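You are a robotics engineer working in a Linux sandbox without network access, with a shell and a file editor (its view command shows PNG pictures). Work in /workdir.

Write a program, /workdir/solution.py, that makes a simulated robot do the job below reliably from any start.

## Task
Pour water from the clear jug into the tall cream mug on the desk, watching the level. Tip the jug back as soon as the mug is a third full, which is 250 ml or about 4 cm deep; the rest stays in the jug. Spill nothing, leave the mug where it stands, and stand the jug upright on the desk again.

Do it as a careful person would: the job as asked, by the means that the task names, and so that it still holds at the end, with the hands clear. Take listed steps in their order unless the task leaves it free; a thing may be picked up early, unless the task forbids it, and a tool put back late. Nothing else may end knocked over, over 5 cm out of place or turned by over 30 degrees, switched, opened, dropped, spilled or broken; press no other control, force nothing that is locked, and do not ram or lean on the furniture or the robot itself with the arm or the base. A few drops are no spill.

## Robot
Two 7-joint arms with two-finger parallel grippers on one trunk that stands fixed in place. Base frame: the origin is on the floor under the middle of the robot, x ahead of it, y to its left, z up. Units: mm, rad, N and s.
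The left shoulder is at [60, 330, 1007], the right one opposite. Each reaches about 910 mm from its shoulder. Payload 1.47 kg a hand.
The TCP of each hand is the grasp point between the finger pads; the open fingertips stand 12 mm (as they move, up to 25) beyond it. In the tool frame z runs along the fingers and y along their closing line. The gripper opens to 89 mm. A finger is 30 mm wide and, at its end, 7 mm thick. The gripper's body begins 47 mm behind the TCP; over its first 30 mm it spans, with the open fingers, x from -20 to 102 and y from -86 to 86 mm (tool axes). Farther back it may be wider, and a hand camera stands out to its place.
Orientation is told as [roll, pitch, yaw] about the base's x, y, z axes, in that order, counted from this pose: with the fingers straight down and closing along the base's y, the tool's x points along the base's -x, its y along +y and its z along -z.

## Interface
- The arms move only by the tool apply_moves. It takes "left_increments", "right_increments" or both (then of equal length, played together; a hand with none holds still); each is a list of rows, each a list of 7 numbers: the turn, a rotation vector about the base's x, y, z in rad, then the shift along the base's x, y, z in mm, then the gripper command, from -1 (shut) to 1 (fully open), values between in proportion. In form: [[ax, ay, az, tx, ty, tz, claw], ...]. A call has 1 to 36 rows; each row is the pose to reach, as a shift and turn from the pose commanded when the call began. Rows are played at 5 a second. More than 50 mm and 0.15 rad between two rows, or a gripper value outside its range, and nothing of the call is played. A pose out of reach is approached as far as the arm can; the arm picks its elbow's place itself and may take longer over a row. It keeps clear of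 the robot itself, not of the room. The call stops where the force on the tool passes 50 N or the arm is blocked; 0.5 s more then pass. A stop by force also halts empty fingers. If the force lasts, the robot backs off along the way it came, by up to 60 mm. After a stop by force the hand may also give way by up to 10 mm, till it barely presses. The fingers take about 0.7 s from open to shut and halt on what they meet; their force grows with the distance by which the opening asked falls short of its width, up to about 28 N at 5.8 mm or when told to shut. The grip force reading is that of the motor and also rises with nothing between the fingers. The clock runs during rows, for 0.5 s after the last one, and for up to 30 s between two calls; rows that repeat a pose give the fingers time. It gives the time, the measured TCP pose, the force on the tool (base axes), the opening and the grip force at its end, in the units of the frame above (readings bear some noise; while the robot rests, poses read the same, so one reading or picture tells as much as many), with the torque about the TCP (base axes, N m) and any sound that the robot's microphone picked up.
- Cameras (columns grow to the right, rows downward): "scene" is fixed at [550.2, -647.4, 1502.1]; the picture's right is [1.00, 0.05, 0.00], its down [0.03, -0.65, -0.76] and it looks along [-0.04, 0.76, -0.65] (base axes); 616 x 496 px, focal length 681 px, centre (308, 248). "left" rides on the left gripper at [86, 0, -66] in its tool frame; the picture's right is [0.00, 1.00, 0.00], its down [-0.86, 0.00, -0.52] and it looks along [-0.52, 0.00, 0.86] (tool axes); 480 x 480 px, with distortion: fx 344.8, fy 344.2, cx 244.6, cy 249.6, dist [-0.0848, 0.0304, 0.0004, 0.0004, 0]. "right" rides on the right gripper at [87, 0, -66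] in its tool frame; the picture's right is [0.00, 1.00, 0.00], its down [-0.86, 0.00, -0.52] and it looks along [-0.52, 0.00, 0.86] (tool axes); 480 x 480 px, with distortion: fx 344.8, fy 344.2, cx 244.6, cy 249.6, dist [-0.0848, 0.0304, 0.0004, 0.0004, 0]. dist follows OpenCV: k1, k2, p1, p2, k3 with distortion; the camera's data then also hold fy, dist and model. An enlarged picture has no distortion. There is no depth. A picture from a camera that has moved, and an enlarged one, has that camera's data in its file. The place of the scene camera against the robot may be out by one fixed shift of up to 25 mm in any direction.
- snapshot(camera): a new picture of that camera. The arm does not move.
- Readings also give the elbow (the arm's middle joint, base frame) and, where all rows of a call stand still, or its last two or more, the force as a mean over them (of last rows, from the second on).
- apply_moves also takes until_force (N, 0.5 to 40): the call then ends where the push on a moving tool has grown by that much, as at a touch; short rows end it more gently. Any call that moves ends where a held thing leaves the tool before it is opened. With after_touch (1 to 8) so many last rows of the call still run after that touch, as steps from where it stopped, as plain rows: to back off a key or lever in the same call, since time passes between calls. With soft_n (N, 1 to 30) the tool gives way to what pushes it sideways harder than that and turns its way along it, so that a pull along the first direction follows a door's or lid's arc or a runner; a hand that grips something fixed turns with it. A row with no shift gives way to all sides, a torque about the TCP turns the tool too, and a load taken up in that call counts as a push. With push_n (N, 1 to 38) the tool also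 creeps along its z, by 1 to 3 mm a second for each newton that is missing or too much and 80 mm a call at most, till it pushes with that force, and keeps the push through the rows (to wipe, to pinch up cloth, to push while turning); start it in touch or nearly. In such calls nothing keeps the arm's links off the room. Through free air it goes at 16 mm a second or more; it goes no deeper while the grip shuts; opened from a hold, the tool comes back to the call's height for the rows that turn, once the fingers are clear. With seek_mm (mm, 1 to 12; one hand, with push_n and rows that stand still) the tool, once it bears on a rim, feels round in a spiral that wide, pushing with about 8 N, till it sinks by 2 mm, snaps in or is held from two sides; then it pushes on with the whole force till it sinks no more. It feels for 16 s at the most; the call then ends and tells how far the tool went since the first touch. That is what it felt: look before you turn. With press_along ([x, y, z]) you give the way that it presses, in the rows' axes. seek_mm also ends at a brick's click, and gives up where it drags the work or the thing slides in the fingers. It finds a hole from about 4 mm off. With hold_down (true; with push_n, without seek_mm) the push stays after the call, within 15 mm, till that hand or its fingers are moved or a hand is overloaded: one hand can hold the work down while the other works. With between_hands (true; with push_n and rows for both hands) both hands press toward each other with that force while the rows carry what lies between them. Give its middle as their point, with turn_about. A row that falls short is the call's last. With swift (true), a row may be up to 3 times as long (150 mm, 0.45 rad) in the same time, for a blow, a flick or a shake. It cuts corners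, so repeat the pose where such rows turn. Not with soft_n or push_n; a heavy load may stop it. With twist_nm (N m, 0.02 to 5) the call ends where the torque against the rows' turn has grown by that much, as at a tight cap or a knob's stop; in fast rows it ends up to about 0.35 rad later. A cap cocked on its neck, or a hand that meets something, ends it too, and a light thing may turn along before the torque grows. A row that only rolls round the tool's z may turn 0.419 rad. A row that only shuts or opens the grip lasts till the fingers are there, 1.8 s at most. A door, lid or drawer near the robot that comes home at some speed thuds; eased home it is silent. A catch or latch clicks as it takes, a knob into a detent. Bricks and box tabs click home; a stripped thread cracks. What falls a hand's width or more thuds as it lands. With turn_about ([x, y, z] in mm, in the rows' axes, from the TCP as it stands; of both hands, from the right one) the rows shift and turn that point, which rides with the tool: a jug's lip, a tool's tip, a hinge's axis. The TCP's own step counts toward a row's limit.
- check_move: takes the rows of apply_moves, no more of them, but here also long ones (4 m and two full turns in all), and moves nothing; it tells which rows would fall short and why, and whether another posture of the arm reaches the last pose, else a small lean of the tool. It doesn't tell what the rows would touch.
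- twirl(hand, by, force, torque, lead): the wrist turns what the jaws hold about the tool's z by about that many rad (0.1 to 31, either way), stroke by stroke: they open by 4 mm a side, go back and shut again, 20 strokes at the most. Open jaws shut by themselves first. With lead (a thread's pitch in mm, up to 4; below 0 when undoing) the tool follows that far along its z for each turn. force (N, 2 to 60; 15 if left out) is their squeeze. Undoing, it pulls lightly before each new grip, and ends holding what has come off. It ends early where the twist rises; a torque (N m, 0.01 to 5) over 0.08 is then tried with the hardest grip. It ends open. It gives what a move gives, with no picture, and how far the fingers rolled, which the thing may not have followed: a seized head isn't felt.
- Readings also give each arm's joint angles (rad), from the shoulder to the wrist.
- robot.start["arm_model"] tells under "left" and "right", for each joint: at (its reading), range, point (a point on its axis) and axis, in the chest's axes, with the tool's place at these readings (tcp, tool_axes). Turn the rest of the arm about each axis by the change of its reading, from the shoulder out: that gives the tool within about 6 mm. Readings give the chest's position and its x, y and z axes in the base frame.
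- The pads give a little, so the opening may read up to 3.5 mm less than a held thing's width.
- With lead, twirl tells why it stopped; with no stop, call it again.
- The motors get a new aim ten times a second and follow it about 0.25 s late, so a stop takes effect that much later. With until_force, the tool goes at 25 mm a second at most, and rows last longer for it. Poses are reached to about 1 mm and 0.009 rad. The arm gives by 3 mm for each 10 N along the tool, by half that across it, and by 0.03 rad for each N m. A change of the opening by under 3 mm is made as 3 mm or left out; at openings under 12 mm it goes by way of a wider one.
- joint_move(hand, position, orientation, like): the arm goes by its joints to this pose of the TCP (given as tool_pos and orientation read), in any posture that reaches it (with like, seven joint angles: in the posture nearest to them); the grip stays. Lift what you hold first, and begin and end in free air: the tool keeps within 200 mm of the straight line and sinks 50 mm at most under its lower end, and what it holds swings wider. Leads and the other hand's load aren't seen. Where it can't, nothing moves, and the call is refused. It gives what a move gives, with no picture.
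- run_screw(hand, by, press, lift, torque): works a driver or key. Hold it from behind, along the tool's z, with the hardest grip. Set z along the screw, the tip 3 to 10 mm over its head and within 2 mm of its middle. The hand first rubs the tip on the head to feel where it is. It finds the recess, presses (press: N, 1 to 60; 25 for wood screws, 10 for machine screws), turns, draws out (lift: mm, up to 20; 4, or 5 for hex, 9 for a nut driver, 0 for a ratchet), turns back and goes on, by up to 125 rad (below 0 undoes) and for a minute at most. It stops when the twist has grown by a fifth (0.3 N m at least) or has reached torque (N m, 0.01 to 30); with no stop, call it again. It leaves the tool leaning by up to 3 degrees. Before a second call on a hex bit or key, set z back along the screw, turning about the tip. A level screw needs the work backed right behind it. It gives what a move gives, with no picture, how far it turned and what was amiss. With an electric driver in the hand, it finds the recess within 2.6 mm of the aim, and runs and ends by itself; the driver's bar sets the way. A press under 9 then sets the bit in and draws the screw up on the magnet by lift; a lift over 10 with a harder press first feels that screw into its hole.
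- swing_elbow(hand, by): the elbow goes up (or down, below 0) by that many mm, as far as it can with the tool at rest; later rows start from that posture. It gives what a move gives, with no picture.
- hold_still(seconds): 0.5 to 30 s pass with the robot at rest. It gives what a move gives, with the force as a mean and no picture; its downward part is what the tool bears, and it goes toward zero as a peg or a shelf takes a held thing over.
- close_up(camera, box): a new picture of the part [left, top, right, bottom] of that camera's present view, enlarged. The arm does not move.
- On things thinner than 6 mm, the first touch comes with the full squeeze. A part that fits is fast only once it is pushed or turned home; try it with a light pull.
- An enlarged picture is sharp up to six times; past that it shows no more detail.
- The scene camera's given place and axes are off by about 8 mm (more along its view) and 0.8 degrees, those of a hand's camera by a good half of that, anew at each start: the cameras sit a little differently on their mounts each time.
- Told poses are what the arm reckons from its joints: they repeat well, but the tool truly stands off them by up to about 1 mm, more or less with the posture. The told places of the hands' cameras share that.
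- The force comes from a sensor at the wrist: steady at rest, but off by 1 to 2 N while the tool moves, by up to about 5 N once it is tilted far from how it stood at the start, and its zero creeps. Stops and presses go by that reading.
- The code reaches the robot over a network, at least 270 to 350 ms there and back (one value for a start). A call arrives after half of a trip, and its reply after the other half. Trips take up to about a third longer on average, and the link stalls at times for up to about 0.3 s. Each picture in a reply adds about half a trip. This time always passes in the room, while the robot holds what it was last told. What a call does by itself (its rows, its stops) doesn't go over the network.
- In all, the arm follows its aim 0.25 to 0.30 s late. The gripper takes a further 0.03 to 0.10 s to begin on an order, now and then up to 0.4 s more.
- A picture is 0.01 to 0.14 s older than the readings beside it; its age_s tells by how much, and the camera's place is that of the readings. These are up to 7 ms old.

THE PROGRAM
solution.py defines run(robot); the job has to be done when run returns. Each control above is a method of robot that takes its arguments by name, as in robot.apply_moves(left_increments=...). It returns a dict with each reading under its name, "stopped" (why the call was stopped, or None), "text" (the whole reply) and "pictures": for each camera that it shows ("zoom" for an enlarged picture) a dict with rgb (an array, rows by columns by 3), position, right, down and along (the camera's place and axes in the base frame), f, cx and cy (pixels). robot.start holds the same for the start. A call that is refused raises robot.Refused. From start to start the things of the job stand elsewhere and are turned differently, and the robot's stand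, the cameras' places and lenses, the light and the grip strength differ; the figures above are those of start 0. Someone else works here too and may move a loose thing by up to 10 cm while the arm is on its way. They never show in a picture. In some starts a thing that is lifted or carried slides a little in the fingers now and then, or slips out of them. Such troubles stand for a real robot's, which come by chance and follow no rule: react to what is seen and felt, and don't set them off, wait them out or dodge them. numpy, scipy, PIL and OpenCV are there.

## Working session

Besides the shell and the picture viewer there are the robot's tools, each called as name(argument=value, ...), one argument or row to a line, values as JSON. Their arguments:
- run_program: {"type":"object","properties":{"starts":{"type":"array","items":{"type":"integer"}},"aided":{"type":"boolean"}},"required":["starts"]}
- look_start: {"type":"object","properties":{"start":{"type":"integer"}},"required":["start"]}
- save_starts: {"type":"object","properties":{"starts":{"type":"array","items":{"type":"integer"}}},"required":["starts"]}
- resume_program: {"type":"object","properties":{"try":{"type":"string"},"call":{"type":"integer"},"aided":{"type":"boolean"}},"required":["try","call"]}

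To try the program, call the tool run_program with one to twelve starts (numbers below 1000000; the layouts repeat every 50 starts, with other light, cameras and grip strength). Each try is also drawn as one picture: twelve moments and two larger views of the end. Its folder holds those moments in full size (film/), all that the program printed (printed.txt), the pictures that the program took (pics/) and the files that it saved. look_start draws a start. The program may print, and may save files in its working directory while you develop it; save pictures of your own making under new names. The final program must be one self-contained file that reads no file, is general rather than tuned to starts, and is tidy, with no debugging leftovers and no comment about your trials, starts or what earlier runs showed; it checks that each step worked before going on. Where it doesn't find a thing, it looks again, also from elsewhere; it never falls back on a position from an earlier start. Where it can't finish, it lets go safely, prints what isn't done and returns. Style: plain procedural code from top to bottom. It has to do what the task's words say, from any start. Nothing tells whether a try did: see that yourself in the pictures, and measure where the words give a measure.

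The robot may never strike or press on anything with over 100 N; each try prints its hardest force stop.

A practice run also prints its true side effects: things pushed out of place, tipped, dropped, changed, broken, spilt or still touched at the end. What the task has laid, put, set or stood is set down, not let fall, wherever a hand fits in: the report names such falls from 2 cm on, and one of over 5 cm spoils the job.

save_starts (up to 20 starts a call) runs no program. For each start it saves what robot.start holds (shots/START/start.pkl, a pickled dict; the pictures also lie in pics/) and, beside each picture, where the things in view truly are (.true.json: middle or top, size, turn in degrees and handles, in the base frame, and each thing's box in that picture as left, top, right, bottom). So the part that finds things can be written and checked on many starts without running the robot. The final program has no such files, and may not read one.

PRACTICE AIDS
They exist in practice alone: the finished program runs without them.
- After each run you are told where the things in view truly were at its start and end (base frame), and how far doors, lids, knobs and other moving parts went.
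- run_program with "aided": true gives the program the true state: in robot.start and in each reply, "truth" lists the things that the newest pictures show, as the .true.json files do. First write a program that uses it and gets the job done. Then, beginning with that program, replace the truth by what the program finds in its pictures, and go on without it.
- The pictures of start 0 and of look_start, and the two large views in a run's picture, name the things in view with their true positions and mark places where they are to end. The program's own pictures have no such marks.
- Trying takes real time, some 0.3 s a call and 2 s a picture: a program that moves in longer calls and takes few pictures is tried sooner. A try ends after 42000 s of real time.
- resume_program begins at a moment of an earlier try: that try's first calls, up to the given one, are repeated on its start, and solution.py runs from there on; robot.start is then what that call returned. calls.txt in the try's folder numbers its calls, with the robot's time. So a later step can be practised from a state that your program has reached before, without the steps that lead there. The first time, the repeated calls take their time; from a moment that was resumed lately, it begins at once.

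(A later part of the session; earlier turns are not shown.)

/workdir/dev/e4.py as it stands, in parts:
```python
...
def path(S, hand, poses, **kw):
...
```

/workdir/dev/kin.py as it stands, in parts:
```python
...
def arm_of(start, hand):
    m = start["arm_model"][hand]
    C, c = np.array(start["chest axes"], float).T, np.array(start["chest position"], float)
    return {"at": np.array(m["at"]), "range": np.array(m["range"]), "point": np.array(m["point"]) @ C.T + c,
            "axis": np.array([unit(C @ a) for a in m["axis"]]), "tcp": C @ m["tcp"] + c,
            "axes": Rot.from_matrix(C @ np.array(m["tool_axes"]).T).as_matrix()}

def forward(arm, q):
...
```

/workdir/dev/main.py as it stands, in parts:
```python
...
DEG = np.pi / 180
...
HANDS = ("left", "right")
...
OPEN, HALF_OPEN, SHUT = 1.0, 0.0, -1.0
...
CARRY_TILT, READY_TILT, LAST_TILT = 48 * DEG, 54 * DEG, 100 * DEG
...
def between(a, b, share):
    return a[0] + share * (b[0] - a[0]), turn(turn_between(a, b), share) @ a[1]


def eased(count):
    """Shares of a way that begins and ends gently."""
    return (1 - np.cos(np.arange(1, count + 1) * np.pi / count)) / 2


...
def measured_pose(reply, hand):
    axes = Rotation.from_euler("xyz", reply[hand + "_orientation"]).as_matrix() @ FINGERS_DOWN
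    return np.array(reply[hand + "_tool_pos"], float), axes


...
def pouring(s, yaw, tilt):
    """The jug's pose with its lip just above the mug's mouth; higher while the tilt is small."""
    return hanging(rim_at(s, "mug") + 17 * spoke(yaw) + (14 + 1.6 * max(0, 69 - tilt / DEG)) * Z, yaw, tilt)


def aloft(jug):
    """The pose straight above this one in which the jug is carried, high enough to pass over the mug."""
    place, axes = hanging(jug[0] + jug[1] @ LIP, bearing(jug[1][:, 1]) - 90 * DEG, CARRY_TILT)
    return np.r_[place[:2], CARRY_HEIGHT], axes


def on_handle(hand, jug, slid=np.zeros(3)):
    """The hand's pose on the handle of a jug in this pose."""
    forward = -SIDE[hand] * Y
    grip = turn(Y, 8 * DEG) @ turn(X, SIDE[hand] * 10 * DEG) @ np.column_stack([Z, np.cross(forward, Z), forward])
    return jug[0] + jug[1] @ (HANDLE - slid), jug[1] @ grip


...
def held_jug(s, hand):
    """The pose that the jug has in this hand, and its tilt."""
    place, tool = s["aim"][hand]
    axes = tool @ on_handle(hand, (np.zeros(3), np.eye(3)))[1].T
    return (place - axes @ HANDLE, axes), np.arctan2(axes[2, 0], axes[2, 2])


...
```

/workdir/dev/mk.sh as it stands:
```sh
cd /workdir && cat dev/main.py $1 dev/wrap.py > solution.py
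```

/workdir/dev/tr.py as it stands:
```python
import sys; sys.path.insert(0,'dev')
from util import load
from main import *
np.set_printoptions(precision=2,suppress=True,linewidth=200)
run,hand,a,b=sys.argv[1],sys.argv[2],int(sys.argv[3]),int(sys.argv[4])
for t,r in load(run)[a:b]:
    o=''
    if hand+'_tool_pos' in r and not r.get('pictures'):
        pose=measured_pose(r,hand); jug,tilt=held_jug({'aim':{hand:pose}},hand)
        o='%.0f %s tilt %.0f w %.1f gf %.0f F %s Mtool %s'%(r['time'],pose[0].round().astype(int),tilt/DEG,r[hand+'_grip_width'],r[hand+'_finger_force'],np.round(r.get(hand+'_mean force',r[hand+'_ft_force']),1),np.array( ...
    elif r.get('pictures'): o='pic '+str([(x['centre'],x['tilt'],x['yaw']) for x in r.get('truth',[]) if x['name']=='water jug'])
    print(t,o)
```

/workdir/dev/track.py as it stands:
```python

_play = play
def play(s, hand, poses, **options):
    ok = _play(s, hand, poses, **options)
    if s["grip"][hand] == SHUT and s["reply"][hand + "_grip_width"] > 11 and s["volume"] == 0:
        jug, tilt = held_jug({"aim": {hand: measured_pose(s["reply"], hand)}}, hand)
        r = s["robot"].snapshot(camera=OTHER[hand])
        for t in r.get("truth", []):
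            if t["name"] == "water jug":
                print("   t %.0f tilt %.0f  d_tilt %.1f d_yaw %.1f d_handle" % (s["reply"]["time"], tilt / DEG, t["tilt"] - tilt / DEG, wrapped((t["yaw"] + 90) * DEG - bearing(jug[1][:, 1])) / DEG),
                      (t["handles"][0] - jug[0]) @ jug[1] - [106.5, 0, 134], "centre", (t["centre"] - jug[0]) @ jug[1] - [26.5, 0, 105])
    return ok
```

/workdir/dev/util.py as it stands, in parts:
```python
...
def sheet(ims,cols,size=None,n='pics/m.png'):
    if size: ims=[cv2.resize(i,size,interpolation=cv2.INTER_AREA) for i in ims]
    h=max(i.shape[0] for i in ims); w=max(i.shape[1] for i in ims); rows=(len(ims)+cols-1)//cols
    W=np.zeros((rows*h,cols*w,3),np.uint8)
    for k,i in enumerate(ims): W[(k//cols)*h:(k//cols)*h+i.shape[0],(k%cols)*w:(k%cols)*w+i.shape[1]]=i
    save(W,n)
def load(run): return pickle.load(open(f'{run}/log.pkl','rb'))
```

```bash
cd /workdir; grep -v "^   t " runs/015_start21/printed.txt | cut -c1-190; echo; grep "^   t " runs/015_start21/printed.txt | head -24
```

```text
38 survey   jug err [ 1.3 -2.3] 0.3 mug err [-0.4 -0.2] corner [490. 594.]
73 shift_jug   jug err [13.   6.4] 1.3 mug err [-0.4 -0.2] by right to [ 570. -161.] 36
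84 look_again   jug err [ 1.  -2.6] -0.3 mug err [-0.4 -0. ]
   ! shift_jug 59 stopped in row 2 (right hand): the force on the tool changed by as much as was asked; the  []
143 shift_jug   jug err [8.1 9.9] -29.3 mug err [-0.4 -0. ] by right to [ 570. -186.] 35
153 look_again   jug err [ 2.1 -1.2] 0.3 mug err [-0.2 -0.3]
186 shift_jug   jug err [9.7 5.5] 3.3 mug err [-0.2 -0.3] by right to [ 570. -186.] 35
197 look_again   jug err [ 2.5 -1.6] 0.3 mug err [-0.3 -0.1]
   ! shift_jug 118 stopped in row 3 (right hand): the force on the tool changed by as much as was asked; the  []
257 shift_jug   jug err [-2.8 13.4] -31.7 mug err [-0.3 -0.1] by right to [ 570. -211.] 33
267 look_again   jug err [1.9 0.5] 0.5 mug err [-0.3 -0.4]
333 shift_jug   jug err [ 8.5 -8. ] -16.5 mug err [-0.3 -0.4] by right to [ 570. -211.] 33
344 look_again   jug err [ 1.8 -0. ] -0.1 mug err [-0.5 -0.1]
371 take_handle True  jug err [ 2.  -0.4] 0.9 mug err [-0.5 -0.1] left
   ! start 204 None ['right hand out of reach, approached as far as the arm can: row 12 (row 12: the arm would meet the other arm; short by 7.0 mm and 0.017 rad)']
Putting the jug back, since the right hand did not get through (out of reach).
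462 put_back   jug err [-1.5 10.4] -1.1 mug err [-0.5 -0.1]
480 look_again   jug err [1.3 0.7] -0.3 mug err [-0.7 -0.1]
507 take_handle True  jug err [ 1.6 -0.7] 0.7 mug err [-0.7 -0.1] left
   ! start 269 None ['right hand out of reach, approached as far as the arm can: row 11 (row 11: the arm would meet the other arm; short by 8.0 mm and 0.017 rad)']
Putting the jug back, since the right hand did not get through (out of reach).
597 put_back   jug err [ 3.6 -2.1] -3.3 mug err [-0.7 -0.1]
614 look_again   jug err [1.4 0.4] 0.0 mug err [-0.8 -0.1]
642 take_handle True  jug err [ 1.7 -1. ] 1.0 mug err [-0.8 -0.1] left
   ! start 334 None ['right hand out of reach, approached as far as the arm can: row 12 (row 12: the arm would meet the other arm; short by 4.0 mm and 0.0 rad)']
Putting the jug back, since the right hand did not get through (out of reach).
734 put_back   jug err [ 1.7 -2.6] 5.0 mug err [-0.8 -0.1]
751 look_again   jug err [1.9 0.8] 0.4 mug err [-0.6  0.2]
778 take_handle True  jug err [ 1.9 -0.2] 0.4 mug err [-0.6  0.2] left
floor 6.75 slid [10.2  4.6  3.8]
load 1218 level (True, 0.0) reach False
820 pour   jug tilt 53 mug err [-1.9  0.2]
879 put_back   jug err [5.3 1. ] 2.4 mug err [-1.9  0.2]
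896 look_again   jug err [2.  0.1] 0.5 mug err [-0.5 -0.1]
Done: the mug holds about 250 ml and the jug stands on the desk.

   t 368 tilt -1  d_tilt 0.8 d_yaw -1.1 d_handle [ 1.   1.2 -0.4] centre [ 0.6  2.4 -1.5]
   t 379 tilt 48  d_tilt 1.2 d_yaw -0.0 d_handle [ 1.2  0.8 -1.2] centre [ 1.4  1.5 -3.4]
   t 382 tilt 48  d_tilt 1.2 d_yaw 0.2 d_handle [ 1.6  1.3 -1.4] centre [ 1.8  1.7 -3.5]
   t 386 tilt 48  d_tilt -1.8 d_yaw 1.1 d_handle [ 0.7  0.6 -5.5] centre [-0.4  0.2 -3.1]
   t 398 tilt 48  d_tilt -3.9 d_yaw 5.1 d_handle [ 0.6 -2.5 -9.3] centre [-2.5 -6.6 -3.2]
   t 405 tilt 48  d_tilt -3.9 d_yaw 5.1 d_handle [ 0.7 -2.6 -9.1] centre [-1.8 -6.1 -3.6]
   t 410 tilt 48  d_tilt -3.9 d_yaw 5.1 d_handle [ 0.7 -2.5 -9. ] centre [-1.9 -6.  -3.6]
   t 423 tilt 48  d_tilt -3.8 d_yaw 12.2 d_handle [ -0.4 -20.3 -12.4] centre [ -1.7 -27.   -8.5]
   t 428 tilt 40  d_tilt -2.9 d_yaw 10.3 d_handle [ -0.4 -20.6 -12. ] centre [ -2.  -27.9  -7.4]
   t 434 tilt 40  d_tilt -2.8 d_yaw 10.2 d_handle [ -0.4 -20.1 -12.5] centre [ -2.6 -26.3  -7.6]
   t 437 tilt 33  d_tilt -2.6 d_yaw 10.2 d_handle [ -0.8 -19.6 -12.2] centre [ -2.2 -26.5  -8.4]
   t 440 tilt 26  d_tilt -1.6 d_yaw 9.7 d_handle [ -0.3 -19.8 -12.3] centre [ -1.6 -27.4  -7.7]
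   t 444 tilt 18  d_tilt -1.5 d_yaw 8.8 d_handle [ -1.  -20.2 -12.3] centre [ -1.6 -27.9  -8. ]
   t 448 tilt 12  d_tilt 0.4 d_yaw 9.1 d_handle [ -0.1 -20.3 -11.6] centre [ -2.1 -27.5  -7.6]
   t 451 tilt 4  d_tilt 4.6 d_yaw 8.9 d_handle [  0.4 -19.8 -12.4] centre [ -2.  -27.   -8.2]
   t 454 tilt 2  d_tilt 7.0 d_yaw 8.1 d_handle [ -0.1 -20.2 -11.9] centre [ -2.1 -27.   -8.1]
   t 503 tilt -1  d_tilt 0.7 d_yaw -0.5 d_handle [ 0.8  1.2 -1.1] centre [ 1.2  2.1 -2. ]
   t 514 tilt 49  d_tilt -3.0 d_yaw -0.9 d_handle [  0.5   1.4 -10. ] centre [-1.7  1.3 -5.3]
   t 516 tilt 48  d_tilt -6.2 d_yaw 0.3 d_handle [  0.2   1.2 -10.9] centre [-2.8  0.3 -1.7]
   t 522 tilt 48  d_tilt -4.2 d_yaw 0.4 d_handle [-0.1  0.4 -7.5] centre [-2.4 -0.8 -1.9]
   t 534 tilt 48  d_tilt -4.3 d_yaw 1.1 d_handle [-0.1 -3.2 -9.5] centre [-1.8 -4.4 -3.1]
   t 540 tilt 48  d_tilt -4.1 d_yaw 2.0 d_handle [-0.5 -3.9 -9.1] centre [-2.  -4.9 -3. ]
   t 545 tilt 48  d_tilt -4.1 d_yaw 2.0 d_handle [-0.5 -3.8 -9.1] centre [-2.1 -4.8 -2.9]
   t 559 tilt 48  d_tilt -3.8 d_yaw 4.9 d_handle [-0.7 -5.9 -9.3] centre [-2.3 -9.3 -3.3]
```

```bash
cd /workdir; python3 dev/tr.py runs/015_start13 right 62 124 | grep shift_jug | cut -c1-120
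```

```text
065_shift_jug 137 [ 529  -60 1054] tilt 7 w 44.4 gf 0 F [0.  0.2 0.3] Mtool [-0.01 -0.03  0.  ]
066_shift_jug 143 [ 563  -40 1034] tilt 8 w 44.4 gf 0 F [-0.1  0.1  0.4] Mtool [-0.    0.01 -0.  ]
067_shift_jug pic [([624.0, -50.0, 845.0], 0, -51.0)]
068_shift_jug 145 [563 -40 994] tilt 8 w 44.4 gf 0 F [0.1 0.2 0.4] Mtool [-0.02  0.   -0.01]
069_shift_jug pic [([624.0, -50.0, 845.0], 0, -51.0)]
070_shift_jug 150 [563 -41 924] tilt 8 w 44.4 gf 0 F [0.  0.3 0.7] Mtool [-0.01  0.04 -0.01]
071_shift_jug 152 [563 -40 924] tilt 7 w 44.4 gf 0 F [0.1 0.3 0.6] Mtool [-0.03  0.02 -0.01]
072_shift_jug 154 [564 -40 924] tilt 7 w 6.8 gf 28 F [1.7 0.7 0.5] Mtool [ 0.1   0.02 -0.03]
073_shift_jug 156 [562 -41 936] tilt 14 w 7.2 gf 28 F [ -0.1   0.1 -13. ] Mtool [-0.52 -0.09 -0.  ]
074_shift_jug 157 [562 -41 936] tilt 14 w 7.2 gf 27 F [ -0.1   0.1 -13. ] Mtool [-0.53 -0.08 -0.  ]
075_shift_jug 158 [562 -41 936] tilt 14 w 7.2 gf 28 F [ -0.1   0.1 -13. ] Mtool [-0.5  -0.06 -0.  ]
076_shift_jug 160 [562 -41 936] tilt 14 w 7.2 gf 28 F [ -0.1   0.1 -13. ] Mtool [-0.53 -0.09 -0.  ]
077_shift_jug 163 [569 -52 941] tilt 10 w 7.2 gf 28 F [ -0.1  -0.3 -12.8] Mtool [-0.61 -0.14  0.01]
078_shift_jug 164 [569 -52 941] tilt 10 w 7.2 gf 28 F [  0.1  -0.1 -13. ] Mtool [-0.57 -0.12  0.  ]
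079_shift_jug 166 [576 -62 940] tilt 10 w 6.4 gf 27 F [  0.1  -0.6 -12.8] Mtool [-0.6  -0.1   0.01]
080_shift_jug 168 [576 -60 941] tilt 9 w 6.4 gf 28 F [  0.    0.  -12.9] Mtool [-0.55 -0.1  -0.01]
081_shift_jug 170 [576 -60 936] tilt 9 w 6.4 gf 28 F [  0.1   0.2 -12.8] Mtool [-0.61 -0.1  -0.01]
082_shift_jug 171 [576 -60 936] tilt 9 w 6.4 gf 28 F [  0.3   0.3 -12.8] Mtool [-0.59 -0.09  0.  ]
083_shift_jug 173 [577 -60 936] tilt 7 w 6.4 gf 28 F [-1.8 -0.9 -6.5] Mtool [-0.54 -0.1  -0.02]
084_shift_jug 174 [577 -60 935] tilt 7 w 6.4 gf 28 F [-2.  -1.1 -6. ] Mtool [-0.51 -0.12 -0.02]
085_shift_jug 176 [577 -60 935] tilt 5 w 6.4 gf 28 F [-3.1 -1.6 -2.4] Mtool [-0.47 -0.12 -0.03]
086_shift_jug 177 [577 -60 935] tilt 5 w 6.4 gf 28 F [-2.7 -1.4 -2.9] Mtool [-0.46 -0.11 -0.03]
087_shift_jug 179 [578 -60 935] tilt 4 w 6.4 gf 28 F [-3.9 -2.1  0.2] Mtool [-0.43 -0.12 -0.04]
088_shift_jug 180 [578 -60 935] tilt 4 w 6.4 gf 28 F [-3.8 -2.   0.1] Mtool [-0.45 -0.08 -0.03]
089_shift_jug 185 [576 -61 933] tilt 7 w 44.0 gf 0 F [ 0.1  0.  -1. ] Mtool [-0.04 -0.02  0.  ]
090_shift_jug 187 [ 576  -60 1051] tilt 7 w 44.0 gf 0 F [0.3 0.1 0.2] Mtool [-0.04 -0.03  0.  ]
091_shift_jug 192 [ 540  -79 1051] tilt 6 w 44.0 gf 0 F [-0.2  0.   0.4] Mtool [-0.01  0.02 -0.01]
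092_shift_jug 194 [ 532 -187 1293] tilt 8 w 88.8 gf 0 F [-0.2  0.2  1. ] Mtool [-0.05 -0.05 -0.02]
099_shift_jug 213 [ 540  -82 1054] tilt 6 w 44.8 gf 0 F [-0.1  0.   0.3] Mtool [ 0.01  0.   -0.  ]
100_shift_jug 217 [ 570  -66 1034] tilt 6 w 44.8 gf 0 F [-0.1  0.   0.4] Mtool [ 0.01 -0.01 -0.01]
101_shift_jug pic [([626.0, -42.0, 845.0], 0, -20.0)]
102_shift_jug 219 [570 -66 994] tilt 6 w 44.8 gf 0 F [-0.1  0.   0.3] Mtool [0. 0. 0.]
103_shift_jug pic [([626.0, -42.0, 845.0], 0, -20.0)]
104_shift_jug 224 [571 -66 924] tilt 6 w 44.8 gf 0 F [-0.1  0.2  0.2] Mtool [-0.01  0.03 -0.01]
105_shift_jug 226 [571 -66 925] tilt 6 w 44.8 gf 0 F [0.  0.3 0.2] Mtool [-0.04  0.02 -0.01]
106_shift_jug 228 [571 -66 925] tilt 6 w 6.8 gf 28 F [0.4 0.6 0.2] Mtool [ 0.04 -0.01  0.07]
107_shift_jug 230 [569 -67 937] tilt 13 w 7.2 gf 28 F [ -0.7  -0.1 -14.6] Mtool [-0.58 -0.09 -0.01]
108_shift_jug 232 [569 -67 940] tilt 8 w 7.2 gf 28 F [  0.1   0.1 -12.7] Mtool [-0.57 -0.15  0.  ]
109_shift_jug 234 [570 -67 941] tilt 8 w 7.2 gf 28 F [  0.1   0.1 -12.7] Mtool [-0.56 -0.14  0.  ]
110_shift_jug 236 [570 -67 942] tilt 8 w 7.2 gf 28 F [  0.1  -0.1 -12.9] Mtool [-0.57 -0.18  0.  ]
111_shift_jug 237 [579 -71 943] tilt 7 w 7.2 gf 28 F [ -0.4   0.  -12.4] Mtool [-0.57 -0.15 -0.02]
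112_shift_jug 239 [579 -71 943] tilt 7 w 7.2 gf 28 F [ -0.1   0.1 -12.9] Mtool [-0.56 -0.1  -0.01]
113_shift_jug 240 [590 -74 942] tilt 7 w 7.2 gf 28 F [ -0.1  -0.2 -12.9] Mtool [-0.5  -0.16 -0.01]
114_shift_jug 242 [590 -74 942] tilt 7 w 7.2 gf 28 F [ -0.    0.1 -12.9] Mtool [-0.58 -0.12 -0.01]
115_shift_jug 244 [599 -76 942] tilt 7 w 6.4 gf 28 F [  0.4  -0.3 -12.6] Mtool [-0.56 -0.16 -0.  ]
116_shift_jug 245 [599 -75 942] tilt 5 w 6.4 gf 28 F [  0.1  -0.1 -12.8] Mtool [-0.57 -0.12 -0.01]
117_shift_jug 247 [599 -75 937] tilt 5 w 6.4 gf 28 F [  0.1   0.1 -12.7] Mtool [-0.6  -0.12 -0.01]
118_shift_jug 248 [599 -75 937] tilt 5 w 6.4 gf 28 F [  0.3  -0.2 -12.7] Mtool [-0.56 -0.13  0.01]
119_shift_jug 250 [600 -75 935] tilt 5 w 6.4 gf 28 F [-0.8 -1.2 -8.1] Mtool [-0.38 -0.12 -0.02]
120_shift_jug 252 [600 -75 935] tilt 5 w 6.4 gf 28 F [-0.7 -1.1 -8.1] Mtool [-0.4  -0.11 -0.02]
121_shift_jug 253 [600 -76 934] tilt 4 w 6.4 gf 28 F [-1.7 -2.7 -3.9] Mtool [-0.38 -0.15 -0.03]
122_shift_jug 255 [600 -76 934] tilt 4 w 6.4 gf 28 F [-1.4 -2.7 -4.1] Mtool [-0.41 -0.18 -0.04]
123_shift_jug 256 [600 -76 934] tilt 3 w 6.4 gf 28 F [-2.2 -3.4 -1.5] Mtool [-0.28 -0.24 -0.07]
```

```bash
cd /workdir; cat > dev/tr.py <<'E'
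import sys; sys.path.insert(0,'dev')
from util import load
from main import *
np.set_printoptions(precision=2,suppress=True,linewidth=200)
run,hand=sys.argv[1:3]; L=load(run)
a,b=map(int,sys.argv[3:5]) if len(sys.argv)>3 else (0,len(L))
for t,r in L[a:b]:
    if hand+'_tool_pos' in r and not r.get('pictures') and (len(sys.argv)>3 or (11<r[hand+'_grip_width']<22 and 'put_back' not in t)):
        pose=measured_pose(r,hand); jug,tilt=held_jug({'aim':{hand:pose}},hand)
        print(t[:9],'%.0f %s tilt %.1f roll %.1f w %.1f gf %.0f F %s Mt %s q %s'%(r['time'],pose[0].round().astype(int),tilt/DEG,np.arcsin(jug[1][2,1])/DEG,r[hand+'_grip_width'],r[hand+'_finger_force'],np.round(r.get(hand+'_mean force',r[hand+'_ft_force']),1),np.array(r[hand+'_moment'])@pose[1],np.round(r[hand+'_joint angles'],1)))
E
python3 dev/tr.py runs/015_start13 left; echo; python3 dev/tr.py runs/014_start19 left; echo;  python3 dev/tr.py runs/014_start0 right; echo; python3 dev/tr.py runs/015_start21 left 188 222
```

```text
203_take_ 427 [674  52 870] tilt -0.6 roll -0.4 w 15.6 gf 28 F [-2.1 -1.3  1.4] Mt [-0.1   0.11 -0.13] q [ 0.6  0.6 -0.3  2.   2.6  1.  -2.6]
207_take_ 431 [674  52 870] tilt -0.6 roll -0.4 w 15.6 gf 28 F [-2.6 -2.3  2.2] Mt [-0.14 -0.07 -0.23] q [ 0.6  0.6 -0.3  2.   2.6  1.  -2.5]
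208_start 438 [575 -54 942] tilt 48.6 roll 0.5 w 15.6 gf 27 F [  0.2   0.4 -12.7] Mt [-0.01 -0.02  0.31] q [ 2.   1.7 -1.5  2.2  3.1  0.8 -2.1]
210_start 442 [575 -55 971] tilt 47.8 roll 0.2 w 15.6 gf 28 F [  0.3   0.3 -13.2] Mt [0.02 0.03 0.29] q [ 2.   1.6 -1.6  2.2  3.   0.8 -2.1]
212_start 444 [575 -55 971] tilt 47.9 roll 0.2 w 15.6 gf 28 F [  0.2   0.3 -13.2] Mt [0.01 0.02 0.29] q [ 2.   1.6 -1.6  2.2  3.   0.8 -2.1]
213_start 447 [ 575  -54 1109] tilt 47.9 roll 0.2 w 15.6 gf 28 F [  0.3   0.4 -13.2] Mt [-0.01  0.05  0.29] q [ 2.   1.5 -1.8  2.2  2.6  0.9 -2. ]
215_start 457 [ 691  463 1108] tilt 48.0 roll 0.3 w 15.6 gf 28 F [ -0.1   0.5 -12.8] Mt [-0.09 -0.08  0.34] q [ 1.   0.9 -1.2  1.8  1.8 -0.4 -1.5]
217_start 461 [ 691  463 1109] tilt 47.9 roll 0.2 w 15.6 gf 28 F [  0.    0.3 -12.5] Mt [-0.1  -0.14  0.33] q [ 1.   0.8 -1.2  1.7  1.8 -0.4 -1.5]
219_start 464 [ 697  459 1018] tilt 53.8 roll 0.2 w 15.6 gf 28 F [ -0.1   0.9 -11.9] Mt [-0.18 -0.19  0.24] q [ 1.1  1.2 -1.2  1.9  1.7 -0.3 -1.2]
222_start 468 [689 452 970] tilt 54.0 roll 0.3 w 15.6 gf 28 F [  0.1   0.4 -12.7] Mt [-0.1  -0.09  0.18] q [ 1.1  1.5 -1.3  1.9  1.8 -0.2 -1. ]
224_pour 471 [689 452 970] tilt 54.0 roll 0.3 w 15.6 gf 28 F [  0.    0.3 -12.8] Mt [-0.08 -0.07  0.19] q [ 1.1  1.4 -1.3  1.9  1.8 -0.2 -1. ]
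226_start 475 [ 684  457 1112] tilt 48.3 roll 0.1 w 15.6 gf 28 F [  0.2   0.7 -12.9] Mt [-0.09 -0.1   0.34] q [ 1.   0.8 -1.2  1.8  1.8 -0.5 -1.5]
227_start 479 [ 684  457 1112] tilt 47.8 roll 0.2 w 15.6 gf 28 F [  0.    0.5 -12.7] Mt [-0.11 -0.11  0.35] q [ 1.   0.8 -1.2  1.8  1.8 -0.5 -1.5]

072_take_ 152 [ 713 -168  868] tilt -0.6 roll 0.2 w 16.0 gf 28 F [2.1 0.6 1.4] Mt [-0.14 -0.31 -0.44] q [ 1.1  1.5 -1.   1.3  0.  -0.7  1.2]
075_take_ 155 [ 713 -168  868] tilt -0.6 roll 0.1 w 16.0 gf 28 F [2.5 1.9 1.6] Mt [-0.1  -0.19 -0.47] q [ 1.1  1.5 -1.   1.3  0.  -0.7  1.2]
076_start 162 [ 629 -291  942] tilt 48.4 roll 0.5 w 15.6 gf 28 F [  0.9  -0.2 -11.6] Mt [-0.1  -0.11  0.26] q [ 1.5  1.5 -1.4  1.3 -0.1 -0.3  0.8]
077_start 165 [ 628 -291  970] tilt 47.8 roll 0.2 w 15.6 gf 28 F [  0.9  -0.4 -12.1] Mt [-0.07 -0.14  0.27] q [ 1.5  1.4 -1.4  1.3 -0.1 -0.3  0.7]
078_start 166 [ 628 -291  970] tilt 47.8 roll 0.2 w 15.6 gf 28 F [  1.1  -0.5 -11.9] Mt [-0.09 -0.14  0.26] q [ 1.5  1.4 -1.4  1.3 -0.1 -0.3  0.7]
079_start 169 [ 629 -291 1110] tilt 47.9 roll 0.2 w 15.6 gf 28 F [  0.7  -0.3 -11.9] Mt [-0.08 -0.15  0.27] q [ 1.4  1.1 -1.1  1.2 -0.3 -0.1  0.5]
080_start 178 [ 713  348 1109] tilt 47.9 roll -0.0 w 15.6 gf 28 F [  1.1  -0.2 -12.4] Mt [ 0.   -0.11  0.26] q [ 0.9  0.8 -1.5  2.1 -0.6 -1.1  0.5]
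081_start 181 [ 725  429 1108] tilt 48.2 roll 0.0 w 15.6 gf 27 F [  0.8  -0.6 -11.9] Mt [-0.   -0.2   0.23] q [ 0.7  0.9 -1.4  1.9 -0.6 -1.1  0.5]
082_start 184 [ 725  429 1109] tilt 48.2 roll 0.0 w 15.6 gf 28 F [  0.7  -0.6 -12. ] Mt [ 0.01 -0.19  0.24] q [ 0.7  0.9 -1.4  1.9 -0.6 -1.1  0.5]
084_start 187 [ 726  416 1019] tilt 53.9 roll 0.3 w 15.6 gf 28 F [  0.8  -0.5 -12.1] Mt [-0.03 -0.16  0.13] q [ 0.7  1.1 -1.3  2.  -0.4 -1.2  0.4]
086_start 189 [ 724  418 1004] tilt 53.9 roll 0.4 w 15.6 gf 28 F [  0.7  -0.6 -11.6] Mt [-0.09 -0.22  0.13] q [ 0.6  1.1 -1.3  2.  -0.3 -1.2  0.3]
087_pour 192 [ 724  418 1004] tilt 53.9 roll 0.3 w 15.6 gf 28 F [  0.9  -0.5 -12. ] Mt [-0.04 -0.17  0.13] q [ 0.6  1.1 -1.3  2.  -0.3 -1.2  0.3]
089_start 195 [ 726  426 1110] tilt 48.2 roll -0.1 w 15.6 gf 28 F [  0.6  -0.6 -12.1] Mt [ 0.02 -0.18  0.24] q [ 0.7  0.9 -1.4  1.9 -0.6 -1.1  0.5]
090_start 198 [ 726  426 1110] tilt 48.2 roll -0.1 w 15.6 gf 28 F [  1.1  -0.6 -12.1] Mt [-0.   -0.19  0.25] q [ 0.7  0.9 -1.4  1.9 -0.6 -1.1  0.5]

114_take_ 281 [ 732 -325  868] tilt -0.7 roll 0.2 w 16.0 gf 28 F [-3.3  1.5  2.9] Mt [ 0.09 -0.26  0.41] q [ 0.4  0.8 -0.8  1.9  2.3  1.4 -2.2]
117_take_ 285 [ 732 -325  868] tilt -0.8 roll 0.1 w 16.0 gf 28 F [-3.9  2.4  3.4] Mt [ 0.13 -0.26  0.52] q [ 0.4  0.8 -0.8  1.9  2.3  1.4 -2.2]
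118_start 292 [ 642 -210  945] tilt 48.1 roll -0.1 w 15.6 gf 28 F [ -0.4  -0.5 -12.1] Mt [ 0.19 -0.12 -0.26] q [ 1.3  0.6 -1.3  2.4  2.6  1.2 -3. ]
119_start 295 [ 642 -210  970] tilt 48.0 roll -0.1 w 15.6 gf 28 F [ -0.3  -0.4 -11.9] Mt [ 0.2  -0.14 -0.27] q [ 1.4  0.7 -1.5  2.4  2.6  1.2 -2.9]
120_start 296 [ 642 -210  970] tilt 48.1 roll -0.1 w 15.6 gf 28 F [ -0.4  -0.5 -12. ] Mt [ 0.2  -0.12 -0.26] q [ 1.4  0.7 -1.5  2.4  2.6  1.2 -2.9]
121_start 299 [ 642 -210 1109] tilt 47.9 roll -0.2 w 15.6 gf 28 F [ -0.5  -0.5 -12. ] Mt [ 0.18 -0.12 -0.27] q [ 1.7  0.7 -1.9  2.3  2.4  1.1 -2.6]
122_start 303 [ 728 -201 1108] tilt 47.9 roll -0.4 w 15.6 gf 28 F [ -0.5  -0.3 -12.2] Mt [ 0.21 -0.1  -0.26] q [ 1.5  1.  -1.5  1.8  2.6  0.3 -2.4]
123_start 305 [ 728 -201 1108] tilt 48.0 roll -0.3 w 15.6 gf 27 F [ -0.5  -1.  -12.4] Mt [ 0.24 -0.05 -0.3 ] q [ 1.5  1.  -1.5  1.8  2.6  0.3 -2.4]
125_start 308 [ 730 -194 1017] tilt 54.1 roll -0.3 w 15.6 gf 29 F [ -0.3  -0.8 -12.3] Mt [ 0.25 -0.06 -0.18] q [ 1.5  1.3 -1.5  1.9  2.9  0.4 -2.4]
127_start 310 [ 728 -191 1008] tilt 54.0 roll -0.4 w 15.6 gf 28 F [ -1.   -1.4 -12.3] Mt [ 0.29 -0.02 -0.19] q [ 1.5  1.4 -1.5  1.9  2.9  0.4 -2.4]
128_pour 313 [ 728 -190 1008] tilt 54.0 roll -0.4 w 15.6 gf 28 F [ -0.7  -0.8 -12.2] Mt [ 0.25 -0.03 -0.16] q [ 1.5  1.4 -1.5  1.9  2.9  0.4 -2.4]
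130_start 317 [ 728 -199 1109] tilt 48.1 roll -0.3 w 15.6 gf 28 F [ -0.3  -0.9 -11.8] Mt [ 0.26 -0.07 -0.28] q [ 1.5  1.1 -1.6  1.8  2.6  0.3 -2.3]
131_start 319 [ 729 -199 1109] tilt 48.1 roll -0.3 w 15.6 gf 28 F [ -0.5  -0.9 -11.8] Mt [ 0.28 -0.11 -0.29] q [ 1.5  1.1 -1.6  1.8  2.6  0.3 -2.3]

188_take_ 368 [ 652 -149  868] tilt -0.8 roll -0.4 w 15.6 gf 25 F [-1.  -1.1 -0.6] Mt [-0.13  0.21 -0.29] q [ 0.7  0.8 -0.1  1.6  2.5  0.8 -2.5]
192_take_ 371 [ 652 -149  868] tilt -1.0 roll -0.4 w 15.6 gf 25 F [-2.1 -1.6  0.2] Mt [-0.08  0.24 -0.33] q [ 0.7  0.8 -0.1  1.6  2.5  0.8 -2.5]
193_start 379 [ 528 -226  945] tilt 47.8 roll -0.3 w 15.6 gf 25 F [  0.2  -0.2 -14.8] Mt [0.21 0.18 0.29] q [ 1.8  0.9 -1.1  1.8  3.   0.7 -3. ]
195_start 382 [ 527 -226  970] tilt 47.8 roll -0.3 w 15.6 gf 25 F [  0.5  -0.2 -14.7] Mt [0.19 0.18 0.29] q [ 1.9  1.  -1.2  1.8  3.   0.7 -2.8]
197_start 383 [ 527 -226  970] tilt 47.7 roll -0.3 w 15.6 gf 25 F [  0.5  -0.2 -14.7] Mt [0.19 0.18 0.3 ] q [ 1.9  1.  -1.2  1.8  3.   0.7 -2.8]
198_start 386 [ 528 -227 1109] tilt 47.8 roll -0.3 w 15.6 gf 25 F [  0.3  -0.2 -14.7] Mt [0.19 0.16 0.34] q [ 2.   0.9 -1.4  1.7  2.6  0.5 -2.5]
200_start 396 [ 629  376 1109] tilt 47.8 roll -0.3 w 15.6 gf 25 F [ -0.2  -0.6 -13.6] Mt [ 0.1  -0.01  0.39] q [ 1.3  1.  -1.4  1.7  2.5 -0.6 -2.1]
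201_start 398 [ 639  439 1109] tilt 47.9 roll 0.0 w 15.6 gf 25 F [ -0.5  -0.4 -13.3] Mt [ 0.04 -0.01  0.38] q [ 1.   1.  -1.3  1.5  2.6 -0.7 -2.2]
203_start 402 [ 639  439 1109] tilt 47.9 roll 0.0 w 15.6 gf 25 F [ -0.1  -0.4 -13.6] Mt [0.08 0.   0.39] q [ 1.   1.  -1.3  1.5  2.6 -0.7 -2.2]
204_put_b 404 [ 639  439 1109] tilt 47.9 roll 0.0 w 15.6 gf 24 F [ -0.2  -0.5 -13.5] Mt [ 0.12 -0.02  0.39] q [ 1.   1.  -1.3  1.5  2.6 -0.7 -2.2]
205_put_b 405 [ 639  439 1109] tilt 47.9 roll 0.0 w 15.6 gf 25 F [ -0.2  -0.5 -13.6] Mt [ 0.1  -0.01  0.39] q [ 1.   1.  -1.3  1.5  2.6 -0.7 -2.2]
207_put_b 409 [ 639  439 1109] tilt 47.9 roll 0.0 w 15.6 gf 25 F [ -0.3  -0.6 -13.5] Mt [ 0.08 -0.    0.39] q [ 1.   1.  -1.3  1.5  2.6 -0.7 -2.2]
208_put_b 410 [ 639  439 1109] tilt 47.9 roll 0.0 w 15.6 gf 26 F [ -0.2  -0.6 -13.6] Mt [ 0.09 -0.01  0.38] q [ 1.   1.  -1.3  1.5  2.6 -0.7 -2.2]
210_put_b 419 [ 566  -74 1109] tilt 47.9 roll -0.2 w 15.6 gf 25 F [  0.6  -0.6 -14.6] Mt [ 0.08 -0.04  0.33] q [ 2.1  1.1 -1.7  2.   2.6  0.4 -2.2]
211_put_b 423 [ 545 -215 1109] tilt 47.8 roll -0.3 w 15.6 gf 25 F [  0.4  -0.1 -15.1] Mt [-0.02 -0.08  0.37] q [ 2.   1.1 -1.6  1.8  2.6  0.7 -2.3]
213_put_b 428 [ 552 -211  976] tilt 39.9 roll -0.1 w 15.6 gf 25 F [  0.3  -0.3 -14.8] Mt [ 0.04 -0.1   0.55] q [ 1.9  1.2 -1.4  1.9  2.9  0.8 -2.4]
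215_put_b 434 [ 552 -210  944] tilt 39.8 roll -0.6 w 15.6 gf 24 F [ 0.9 -0.4 -9.5] Mt [0.1  0.02 0.4 ] q [ 1.9  1.3 -1.3  1.9  3.   0.8 -2.4]
217_put_b 435 [ 552 -210  944] tilt 39.8 roll -0.5 w 15.6 gf 25 F [ 0.7 -0.3 -9.6] Mt [ 0.1  -0.01  0.4 ] q [ 1.9  1.3 -1.3  1.9  3.   0.8 -2.4]
218_put_b 437 [ 573 -197  938] tilt 32.6 roll -0.1 w 16.1 gf 25 F [ 1.3  0.3 -5.4] Mt [0.11 0.05 0.31] q [ 1.8  1.2 -1.3  1.8  2.9  0.9 -2.3]
220_put_b 439 [ 573 -197  938] tilt 32.6 roll -0.2 w 15.6 gf 24 F [ 2.1  0.8 -2.8] Mt [0.15 0.14 0.29] q [ 1.8  1.2 -1.3  1.8  2.9  0.9 -2.3]
221_put_b 440 [ 593 -184  928] tilt 25.6 roll -0.1 w 15.6 gf 25 F [ 1.7  2.1 -2.6] Mt [0.09 0.17 0.31] q [ 1.7  1.2 -1.3  1.8  2.9  0.9 -2.2]
```

View /workdir/runs/015_start9/film.png

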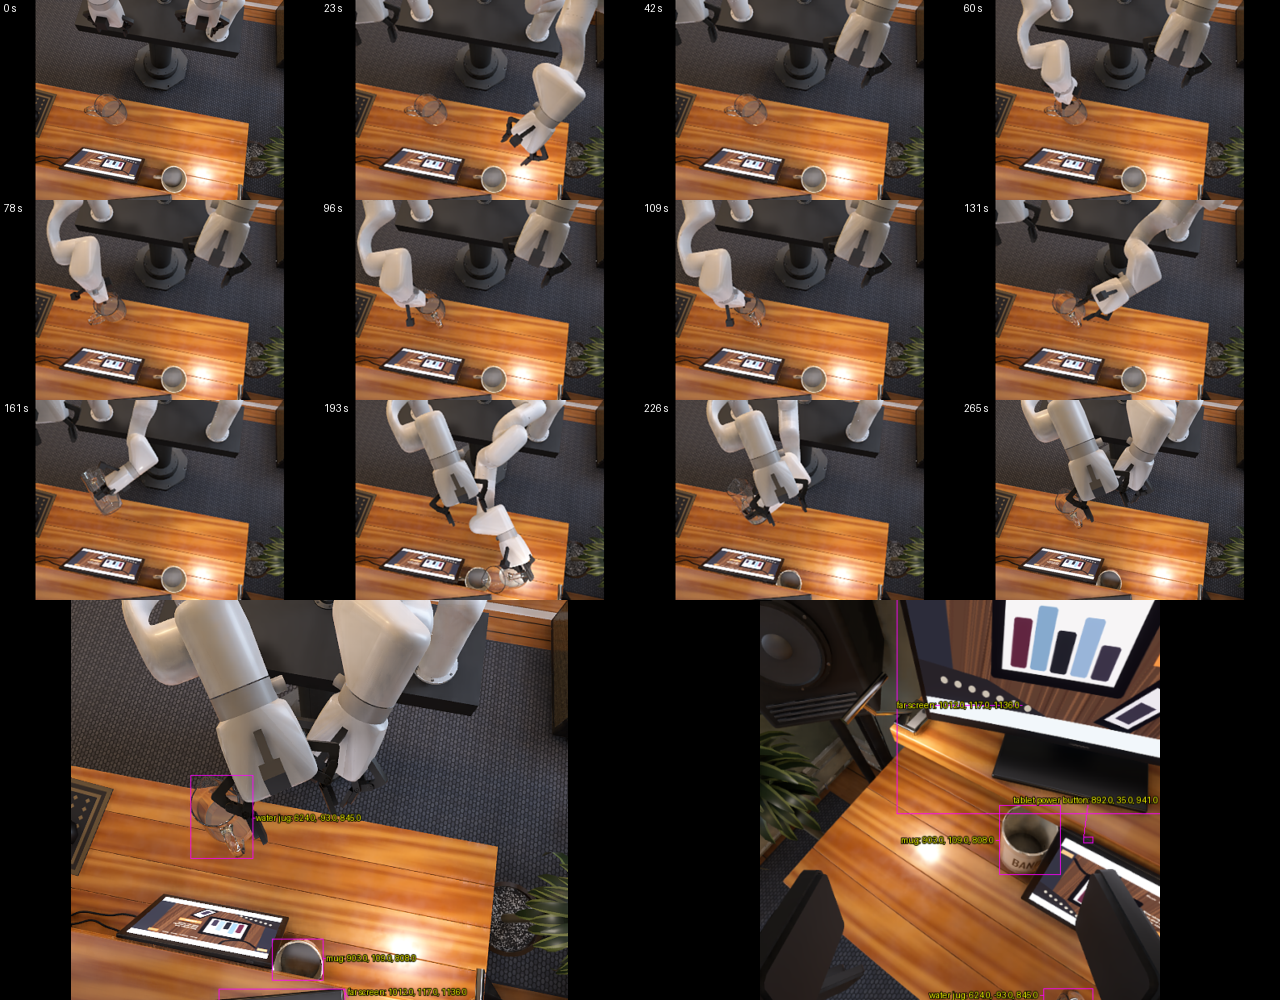

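```bash
cd /workdir; python3 - <<'E'
import sys; sys.path.insert(0,'dev')
from util import load
for k in (13,21):
  L=load(f'runs/015_start{k}'); C=[l for l in open(f'runs/015_start{k}/calls.txt').read().split('\n') if l]
  for tt in ((419,422,425,427,447),(363,365,368,386))[k==21]: print(k,[c for c in C if abs(float(c.split()[1])-tt)<1.2][:4])
E
cat > dev/x1.py <<'E'

def run(robot):
    s = {"robot": robot, "reply": robot.start, "volume": 0.0, "grip": {"left": SHUT, "right": OPEN}}
    s["reply"] = robot.hold_still(seconds=0.5)
    s["aim"] = {hand: measured_pose(s["reply"], hand) for hand in HANDS}
    s["mug"] = {"middle": np.array([807., 316, 875])}
    home = held_jug(s, "left")[0]
    far = aloft(pouring(s, 130 * DEG, READY_TILT))
    print("wait"); robot.hold_still(seconds=20); play(s, "left", [s["aim"]["left"]])
    for name, parts, rows in (("slow", 3, 36), ("medium", 2, 30), ("fast", 1, 36)):
        for a, b in ((home, far), (far, home)):
            print(name)
            for k in range(parts):
                play(s, "left", [on_handle("left", between(a, b, (k + x) / parts)) for x in eased(rows)])
E
sh dev/mk.sh "dev/track.py dev/x1.py"
```

```text
13 ['255 418.6 s apply_moves', '256 418.9 s close_up']
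13 []
13 ['258 424.9 s hold_still']
13 ['259 427.3 s apply_moves', '260 427.7 s snapshot', '261 428.2 s close_up']
13 ['269 447.2 s apply_moves', '270 447.6 s snapshot', '271 448.2 s check_move']
21 ['239 363.8 s apply_moves']
21 ['239 363.8 s apply_moves', '240 365.2 s hold_still']
21 ['241 367.5 s apply_moves', '242 367.8 s snapshot', '243 368.2 s close_up', '244 368.7 s snapshot']
21 ['251 386.1 s apply_moves', '252 386.4 s snapshot', '253 386.9 s check_move']
```

resume_program(
  try="runs/015_start13",
  call=270,
  aided=true,
)

```text
start 13: the program ran to its end; ended at 576 s after 28 calls; force stops 0; side effects: water jug tipped; picture: runs/016_start13/film.png
truly, at the start (base frame, mm): water jug middle [630.0, -39.0, 845.0], turned -97.0 degrees; mug middle [822.0, 303.0, 808.0], turned -41.0 degrees
truly, at the end (base frame, mm): water jug middle [567.0, -90.0, 1028.0], turned 59.0 degrees; mug middle [822.0, 303.0, 808.0], turned -41.0 degrees; tablet power button middle [892.0, 87.0, 941.0], slid to -0.0 (shut 0.0, open 1.0); tablet computer middle [857.0, -23.0, 841.0], turned -89.0 degrees
truly, parts that move: tablet power button slides from 0 (shut) to 1 (open) mm: -0 at the start, -0 to -0 on the way, -0 at the end; audio interface gain knob turns from 0 (shut) to 270 (open) degrees: 0 at the start, 0 to 0 on the way, 0 at the end; audio interface phantom switch turns from 0 (shut) to 50 (open) degrees: -0 at the start, -0 to -0 on the way, -0 at the end
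wait
   t 471 tilt 48  d_tilt 1.1 d_yaw 0.9 d_handle [ 0.8  0.1 -2.4] centre [ 1.3 -0.5 -3.3]
slow
   t 480 tilt 48  d_tilt -1.2 d_yaw 1.2 d_handle [ 1.1  0.8 -5.2] centre [-0.4 -0.4 -3.5]
   t 489 tilt 48  d_tilt -4.1 d_yaw 7.9 d_handle [ 0.  -3.2 -9. ] centre [-2.5 -7.5 -3.3]
   t 498 tilt 48  d_tilt -4.2 d_yaw 8.0 d_handle [-0.4 -2.9 -8.8] centre [-2.6 -7.9 -3.4]
slow
   t 508 tilt 48  d_tilt -4.2 d_yaw 8.4 d_handle [-0.1 -3.  -9.9] centre [-1.5 -9.1 -3.9]
   t 516 tilt 48  d_tilt -3.9 d_yaw 8.1 d_handle [-0.5 -2.4 -8.8] centre [-2.2 -8.7 -4.1]
   t 525 tilt 48  d_tilt -4.0 d_yaw 10.0 d_handle [ -0.5  -4.  -10. ] centre [ -1.2 -10.9  -4.9]
medium
   t 533 tilt 48  d_tilt -3.1 d_yaw 10.5 d_handle [ -0.6  -7.7 -10. ] centre [ -2.5 -14.1  -5. ]
   t 540 tilt 48  d_tilt -3.2 d_yaw 11.8 d_handle [ -2.  -11.8 -10.5] centre [ -3.2 -16.9  -6.2]
medium
   t 549 tilt 48  d_tilt -3.2 d_yaw 12.2 d_handle [ -0.8 -12.  -10.4] centre [ -2.8 -17.8  -5.2]
   t 557 tilt 48  d_tilt -2.9 d_yaw 11.7 d_handle [ -0.8 -11.8 -11.3] centre [ -2.3 -18.5  -6.9]
fast
   t 566 tilt 48  d_tilt -3.1 d_yaw 12.3 d_handle [  0.2 -12.4 -10.7] centre [ -1.9 -18.2  -5.5]
fast
   t 575 tilt 48  d_tilt -3.1 d_yaw 11.9 d_handle [ -0.5 -14.4 -10.5] centre [ -2.  -19.7  -5.9]
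```

```bash
cd /workdir; cat dev/kin.py | head -40; python3 - <<'E'
import pickle,numpy as np
np.set_printoptions(precision=2,suppress=True,linewidth=160)
m=pickle.load(open('shots/0/start.pkl','rb'))['arm_model']['left']
print(m.keys() if isinstance(m,dict) else type(m))
for k,v in m.items(): print(k,v)
E
```

```text
def rot(axis, angle):
    x, y, z = axis
    K = np.array([[0, -z, y], [z, 0, -x], [-y, x, 0]])
    return np.eye(3) + np.sin(angle) * K + (1 - np.cos(angle)) * K @ K

def arm_of(start, hand):
    m = start["arm_model"][hand]
    C, c = np.array(start["chest axes"], float).T, np.array(start["chest position"], float)
    return {"at": np.array(m["at"]), "range": np.array(m["range"]), "point": np.array(m["point"]) @ C.T + c,
            "axis": np.array([unit(C @ a) for a in m["axis"]]), "tcp": C @ m["tcp"] + c,
            "axes": Rot.from_matrix(C @ np.array(m["tool_axes"]).T).as_matrix()}

def forward(arm, q):
    R, t = np.eye(3), np.zeros(3)
    points, axes = np.zeros((7, 3)), np.zeros((7, 3))
    for i in range(7):
        p = arm["point"][i]
        points[i], axes[i] = R @ p + t, R @ arm["axis"][i]
        Q = rot(arm["axis"][i], q[i] - arm["at"][i])
        t, R = R @ (p - Q @ p) + t, R @ Q
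    return R @ arm["tcp"] + t, R @ arm["axes"], points, axes

def solve(arm, p, R, q, steps=40, pull=0.0, margin=0.1):
    q = np.array(q, float); lo, hi = arm["range"][:, 0] + margin, arm["range"][:, 1] - margin
    for k in range(steps):
        tp, tR, points, axes = forward(arm, q)
        e = np.concatenate([(p - tp) / 300, Rot.from_matrix(R @ tR.T).as_rotvec()])
        if np.abs(e).max() < 2e-3: return q
        J = np.vstack([np.cross(axes, tp - points).T / 300, axes.T])
        Ji = J.T @ np.linalg.inv(J @ J.T + 1e-3 * np.eye(6))
        dq = Ji @ e
        q = np.clip(q + dq * min(1, 0.4 / np.abs(dq).max()), lo, hi)
    return None
dict_keys(['at', 'range', 'point', 'axis', 'slides', 'tcp', 'tool_axes'])
at [0.71, -0.18029, -0.02775, 1.75179, -0.00628, 1.56975, -2.45865]
range [[-3.05433, 3.05433], [-2.02458, 2.05949], [-3.05433, 3.05433], [-0.05236, 3.15905], [-3.05433, 3.05433], [-1.65806, 3.10669], [-3.05433, 3.05433]]
point [[60.0, 330.0, 0.0], [60.0, 330.0, 0.0], [20.1, 364.3, 288.2], [60.2, 331.7, 297.7], [326.3, 115.9, 374.9], [326.3, 115.9, 374.9], [385.4, 68.0, 277.9]]
axis [[0.0, 0.0, -1.0], [0.6518, 0.7584, 0.0], [0.136, -0.1169, -0.9838], [0.6309, 0.7759, -0.005], [-0.7759, 0.6309, 0.0007], [0.6309, 0.7759, 0.0014], [-0.0011, -0.0008, 1.0]]
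slides [False, False, False, False, False, False, False]
tcp [385.5, 68.2, 128.1]
tool_axes [[-1.0, -0.0002, -0.0011], [-0.0002, 1.0, 0.0008], [0.0011, 0.0008, -1.0]]
```

```bash
cd /workdir; cat > dev/wr.py <<'E'
import sys,glob; sys.path.insert(0,'dev')
from util import *
from main import *
Rot=Rotation; exec(open('dev/kin.py').read())
np.set_printoptions(precision=0,suppress=True,linewidth=160)
C=json.load(open('dev/corners.json'))
for run in sys.argv[1:]:
    k=int(run.split('start')[1])%50; st=pickle.load(open(f'shots/{k}/start.pkl','rb'))
    for t,r in load(run):
        if 'take_handle' in t and 'left_tool_pos' in r:
            for h in HANDS:
                if r[h+'_tool_pos'][2]<900 and 11<r[h+'_grip_width']<22:
                    p,R,pts,ax=forward(arm_of(st,h),r[h+'_joint angles']); o=np.r_[C[str(k)][0],0,740]
                    last=(run,h,'tcp',p-o,'j7',pts[6]-o,'wrist',pts[5]-o,'elbow',pts[3]-o,'axis6',ax[5]*100)
    print(*last)
E
python3 dev/wr.py runs/014_start{0,2,9,19,25} runs/015_start{13,21}; ls runs/014_start2/film;  python3 -c "
import sys; sys.path.insert(0,'dev')
from util import *
ims=[]
for run in ('014_start2','014_start0','015_start21'):
    P=[(t,r) for t,r in load('runs/'+run) if 'take_handle' in t and r.get('pictures')]
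    ims+=[list(r['pictures'].values())[0]['rgb'] for t,r in P[-2:]]
sheet(ims[0::2]+ims[1::2],3,(480,480))"
```

```text
runs/014_start0 right tcp [ 198. -325.  128.] j7 [  84. -419.  154.] wrist [ -17. -433.  224.] elbow [-239. -264.  436.] axis6 [ 55. -48.  69.]
runs/014_start2 left tcp [ 142. -221.  129.] j7 [  40. -115.  154.] wrist [-23. -26.  98.] elbow [-231.  117.  342.] axis6 [73. 65. 22.]
runs/014_start9 left tcp [154. -47. 128.] j7 [ 58.  65. 154.] wrist [ -5. 120. 244.] elbow [-241.  285.  445.] axis6 [-77. -62. -16.]
runs/014_start19 left tcp [ 178. -169.  128.] j7 [ 59. -82. 154.] wrist [ 14.  31. 131.] elbow [-303.   87.  273.] axis6 [43. 34. 84.]
runs/014_start25 left tcp [173. -67. 127.] j7 [ 43.   3. 154.] wrist [-27.  96. 114.] elbow [-320.  118.  306.] axis6 [46. 62. 64.]
runs/015_start13 left tcp [139.  53. 129.] j7 [ 34. 156. 154.] wrist [-49. 192. 238.] elbow [-296.  232.  484.] axis6 [-69. -59. -42.]
runs/015_start21 left tcp [ 168. -154.  129.] j7 [ 95. -26. 154.] wrist [-10.  18. 201.] elbow [-335.   54.  331.] axis6 [-43.  -7. -90.]
00_0s.png
01_21s.png
02_39s.png
03_58s.png
04_74s.png
05_91s.png
06_109s.png
07_129s.png
08_151s.png
09_184s.png
10_219s.png
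11_250s.png
```

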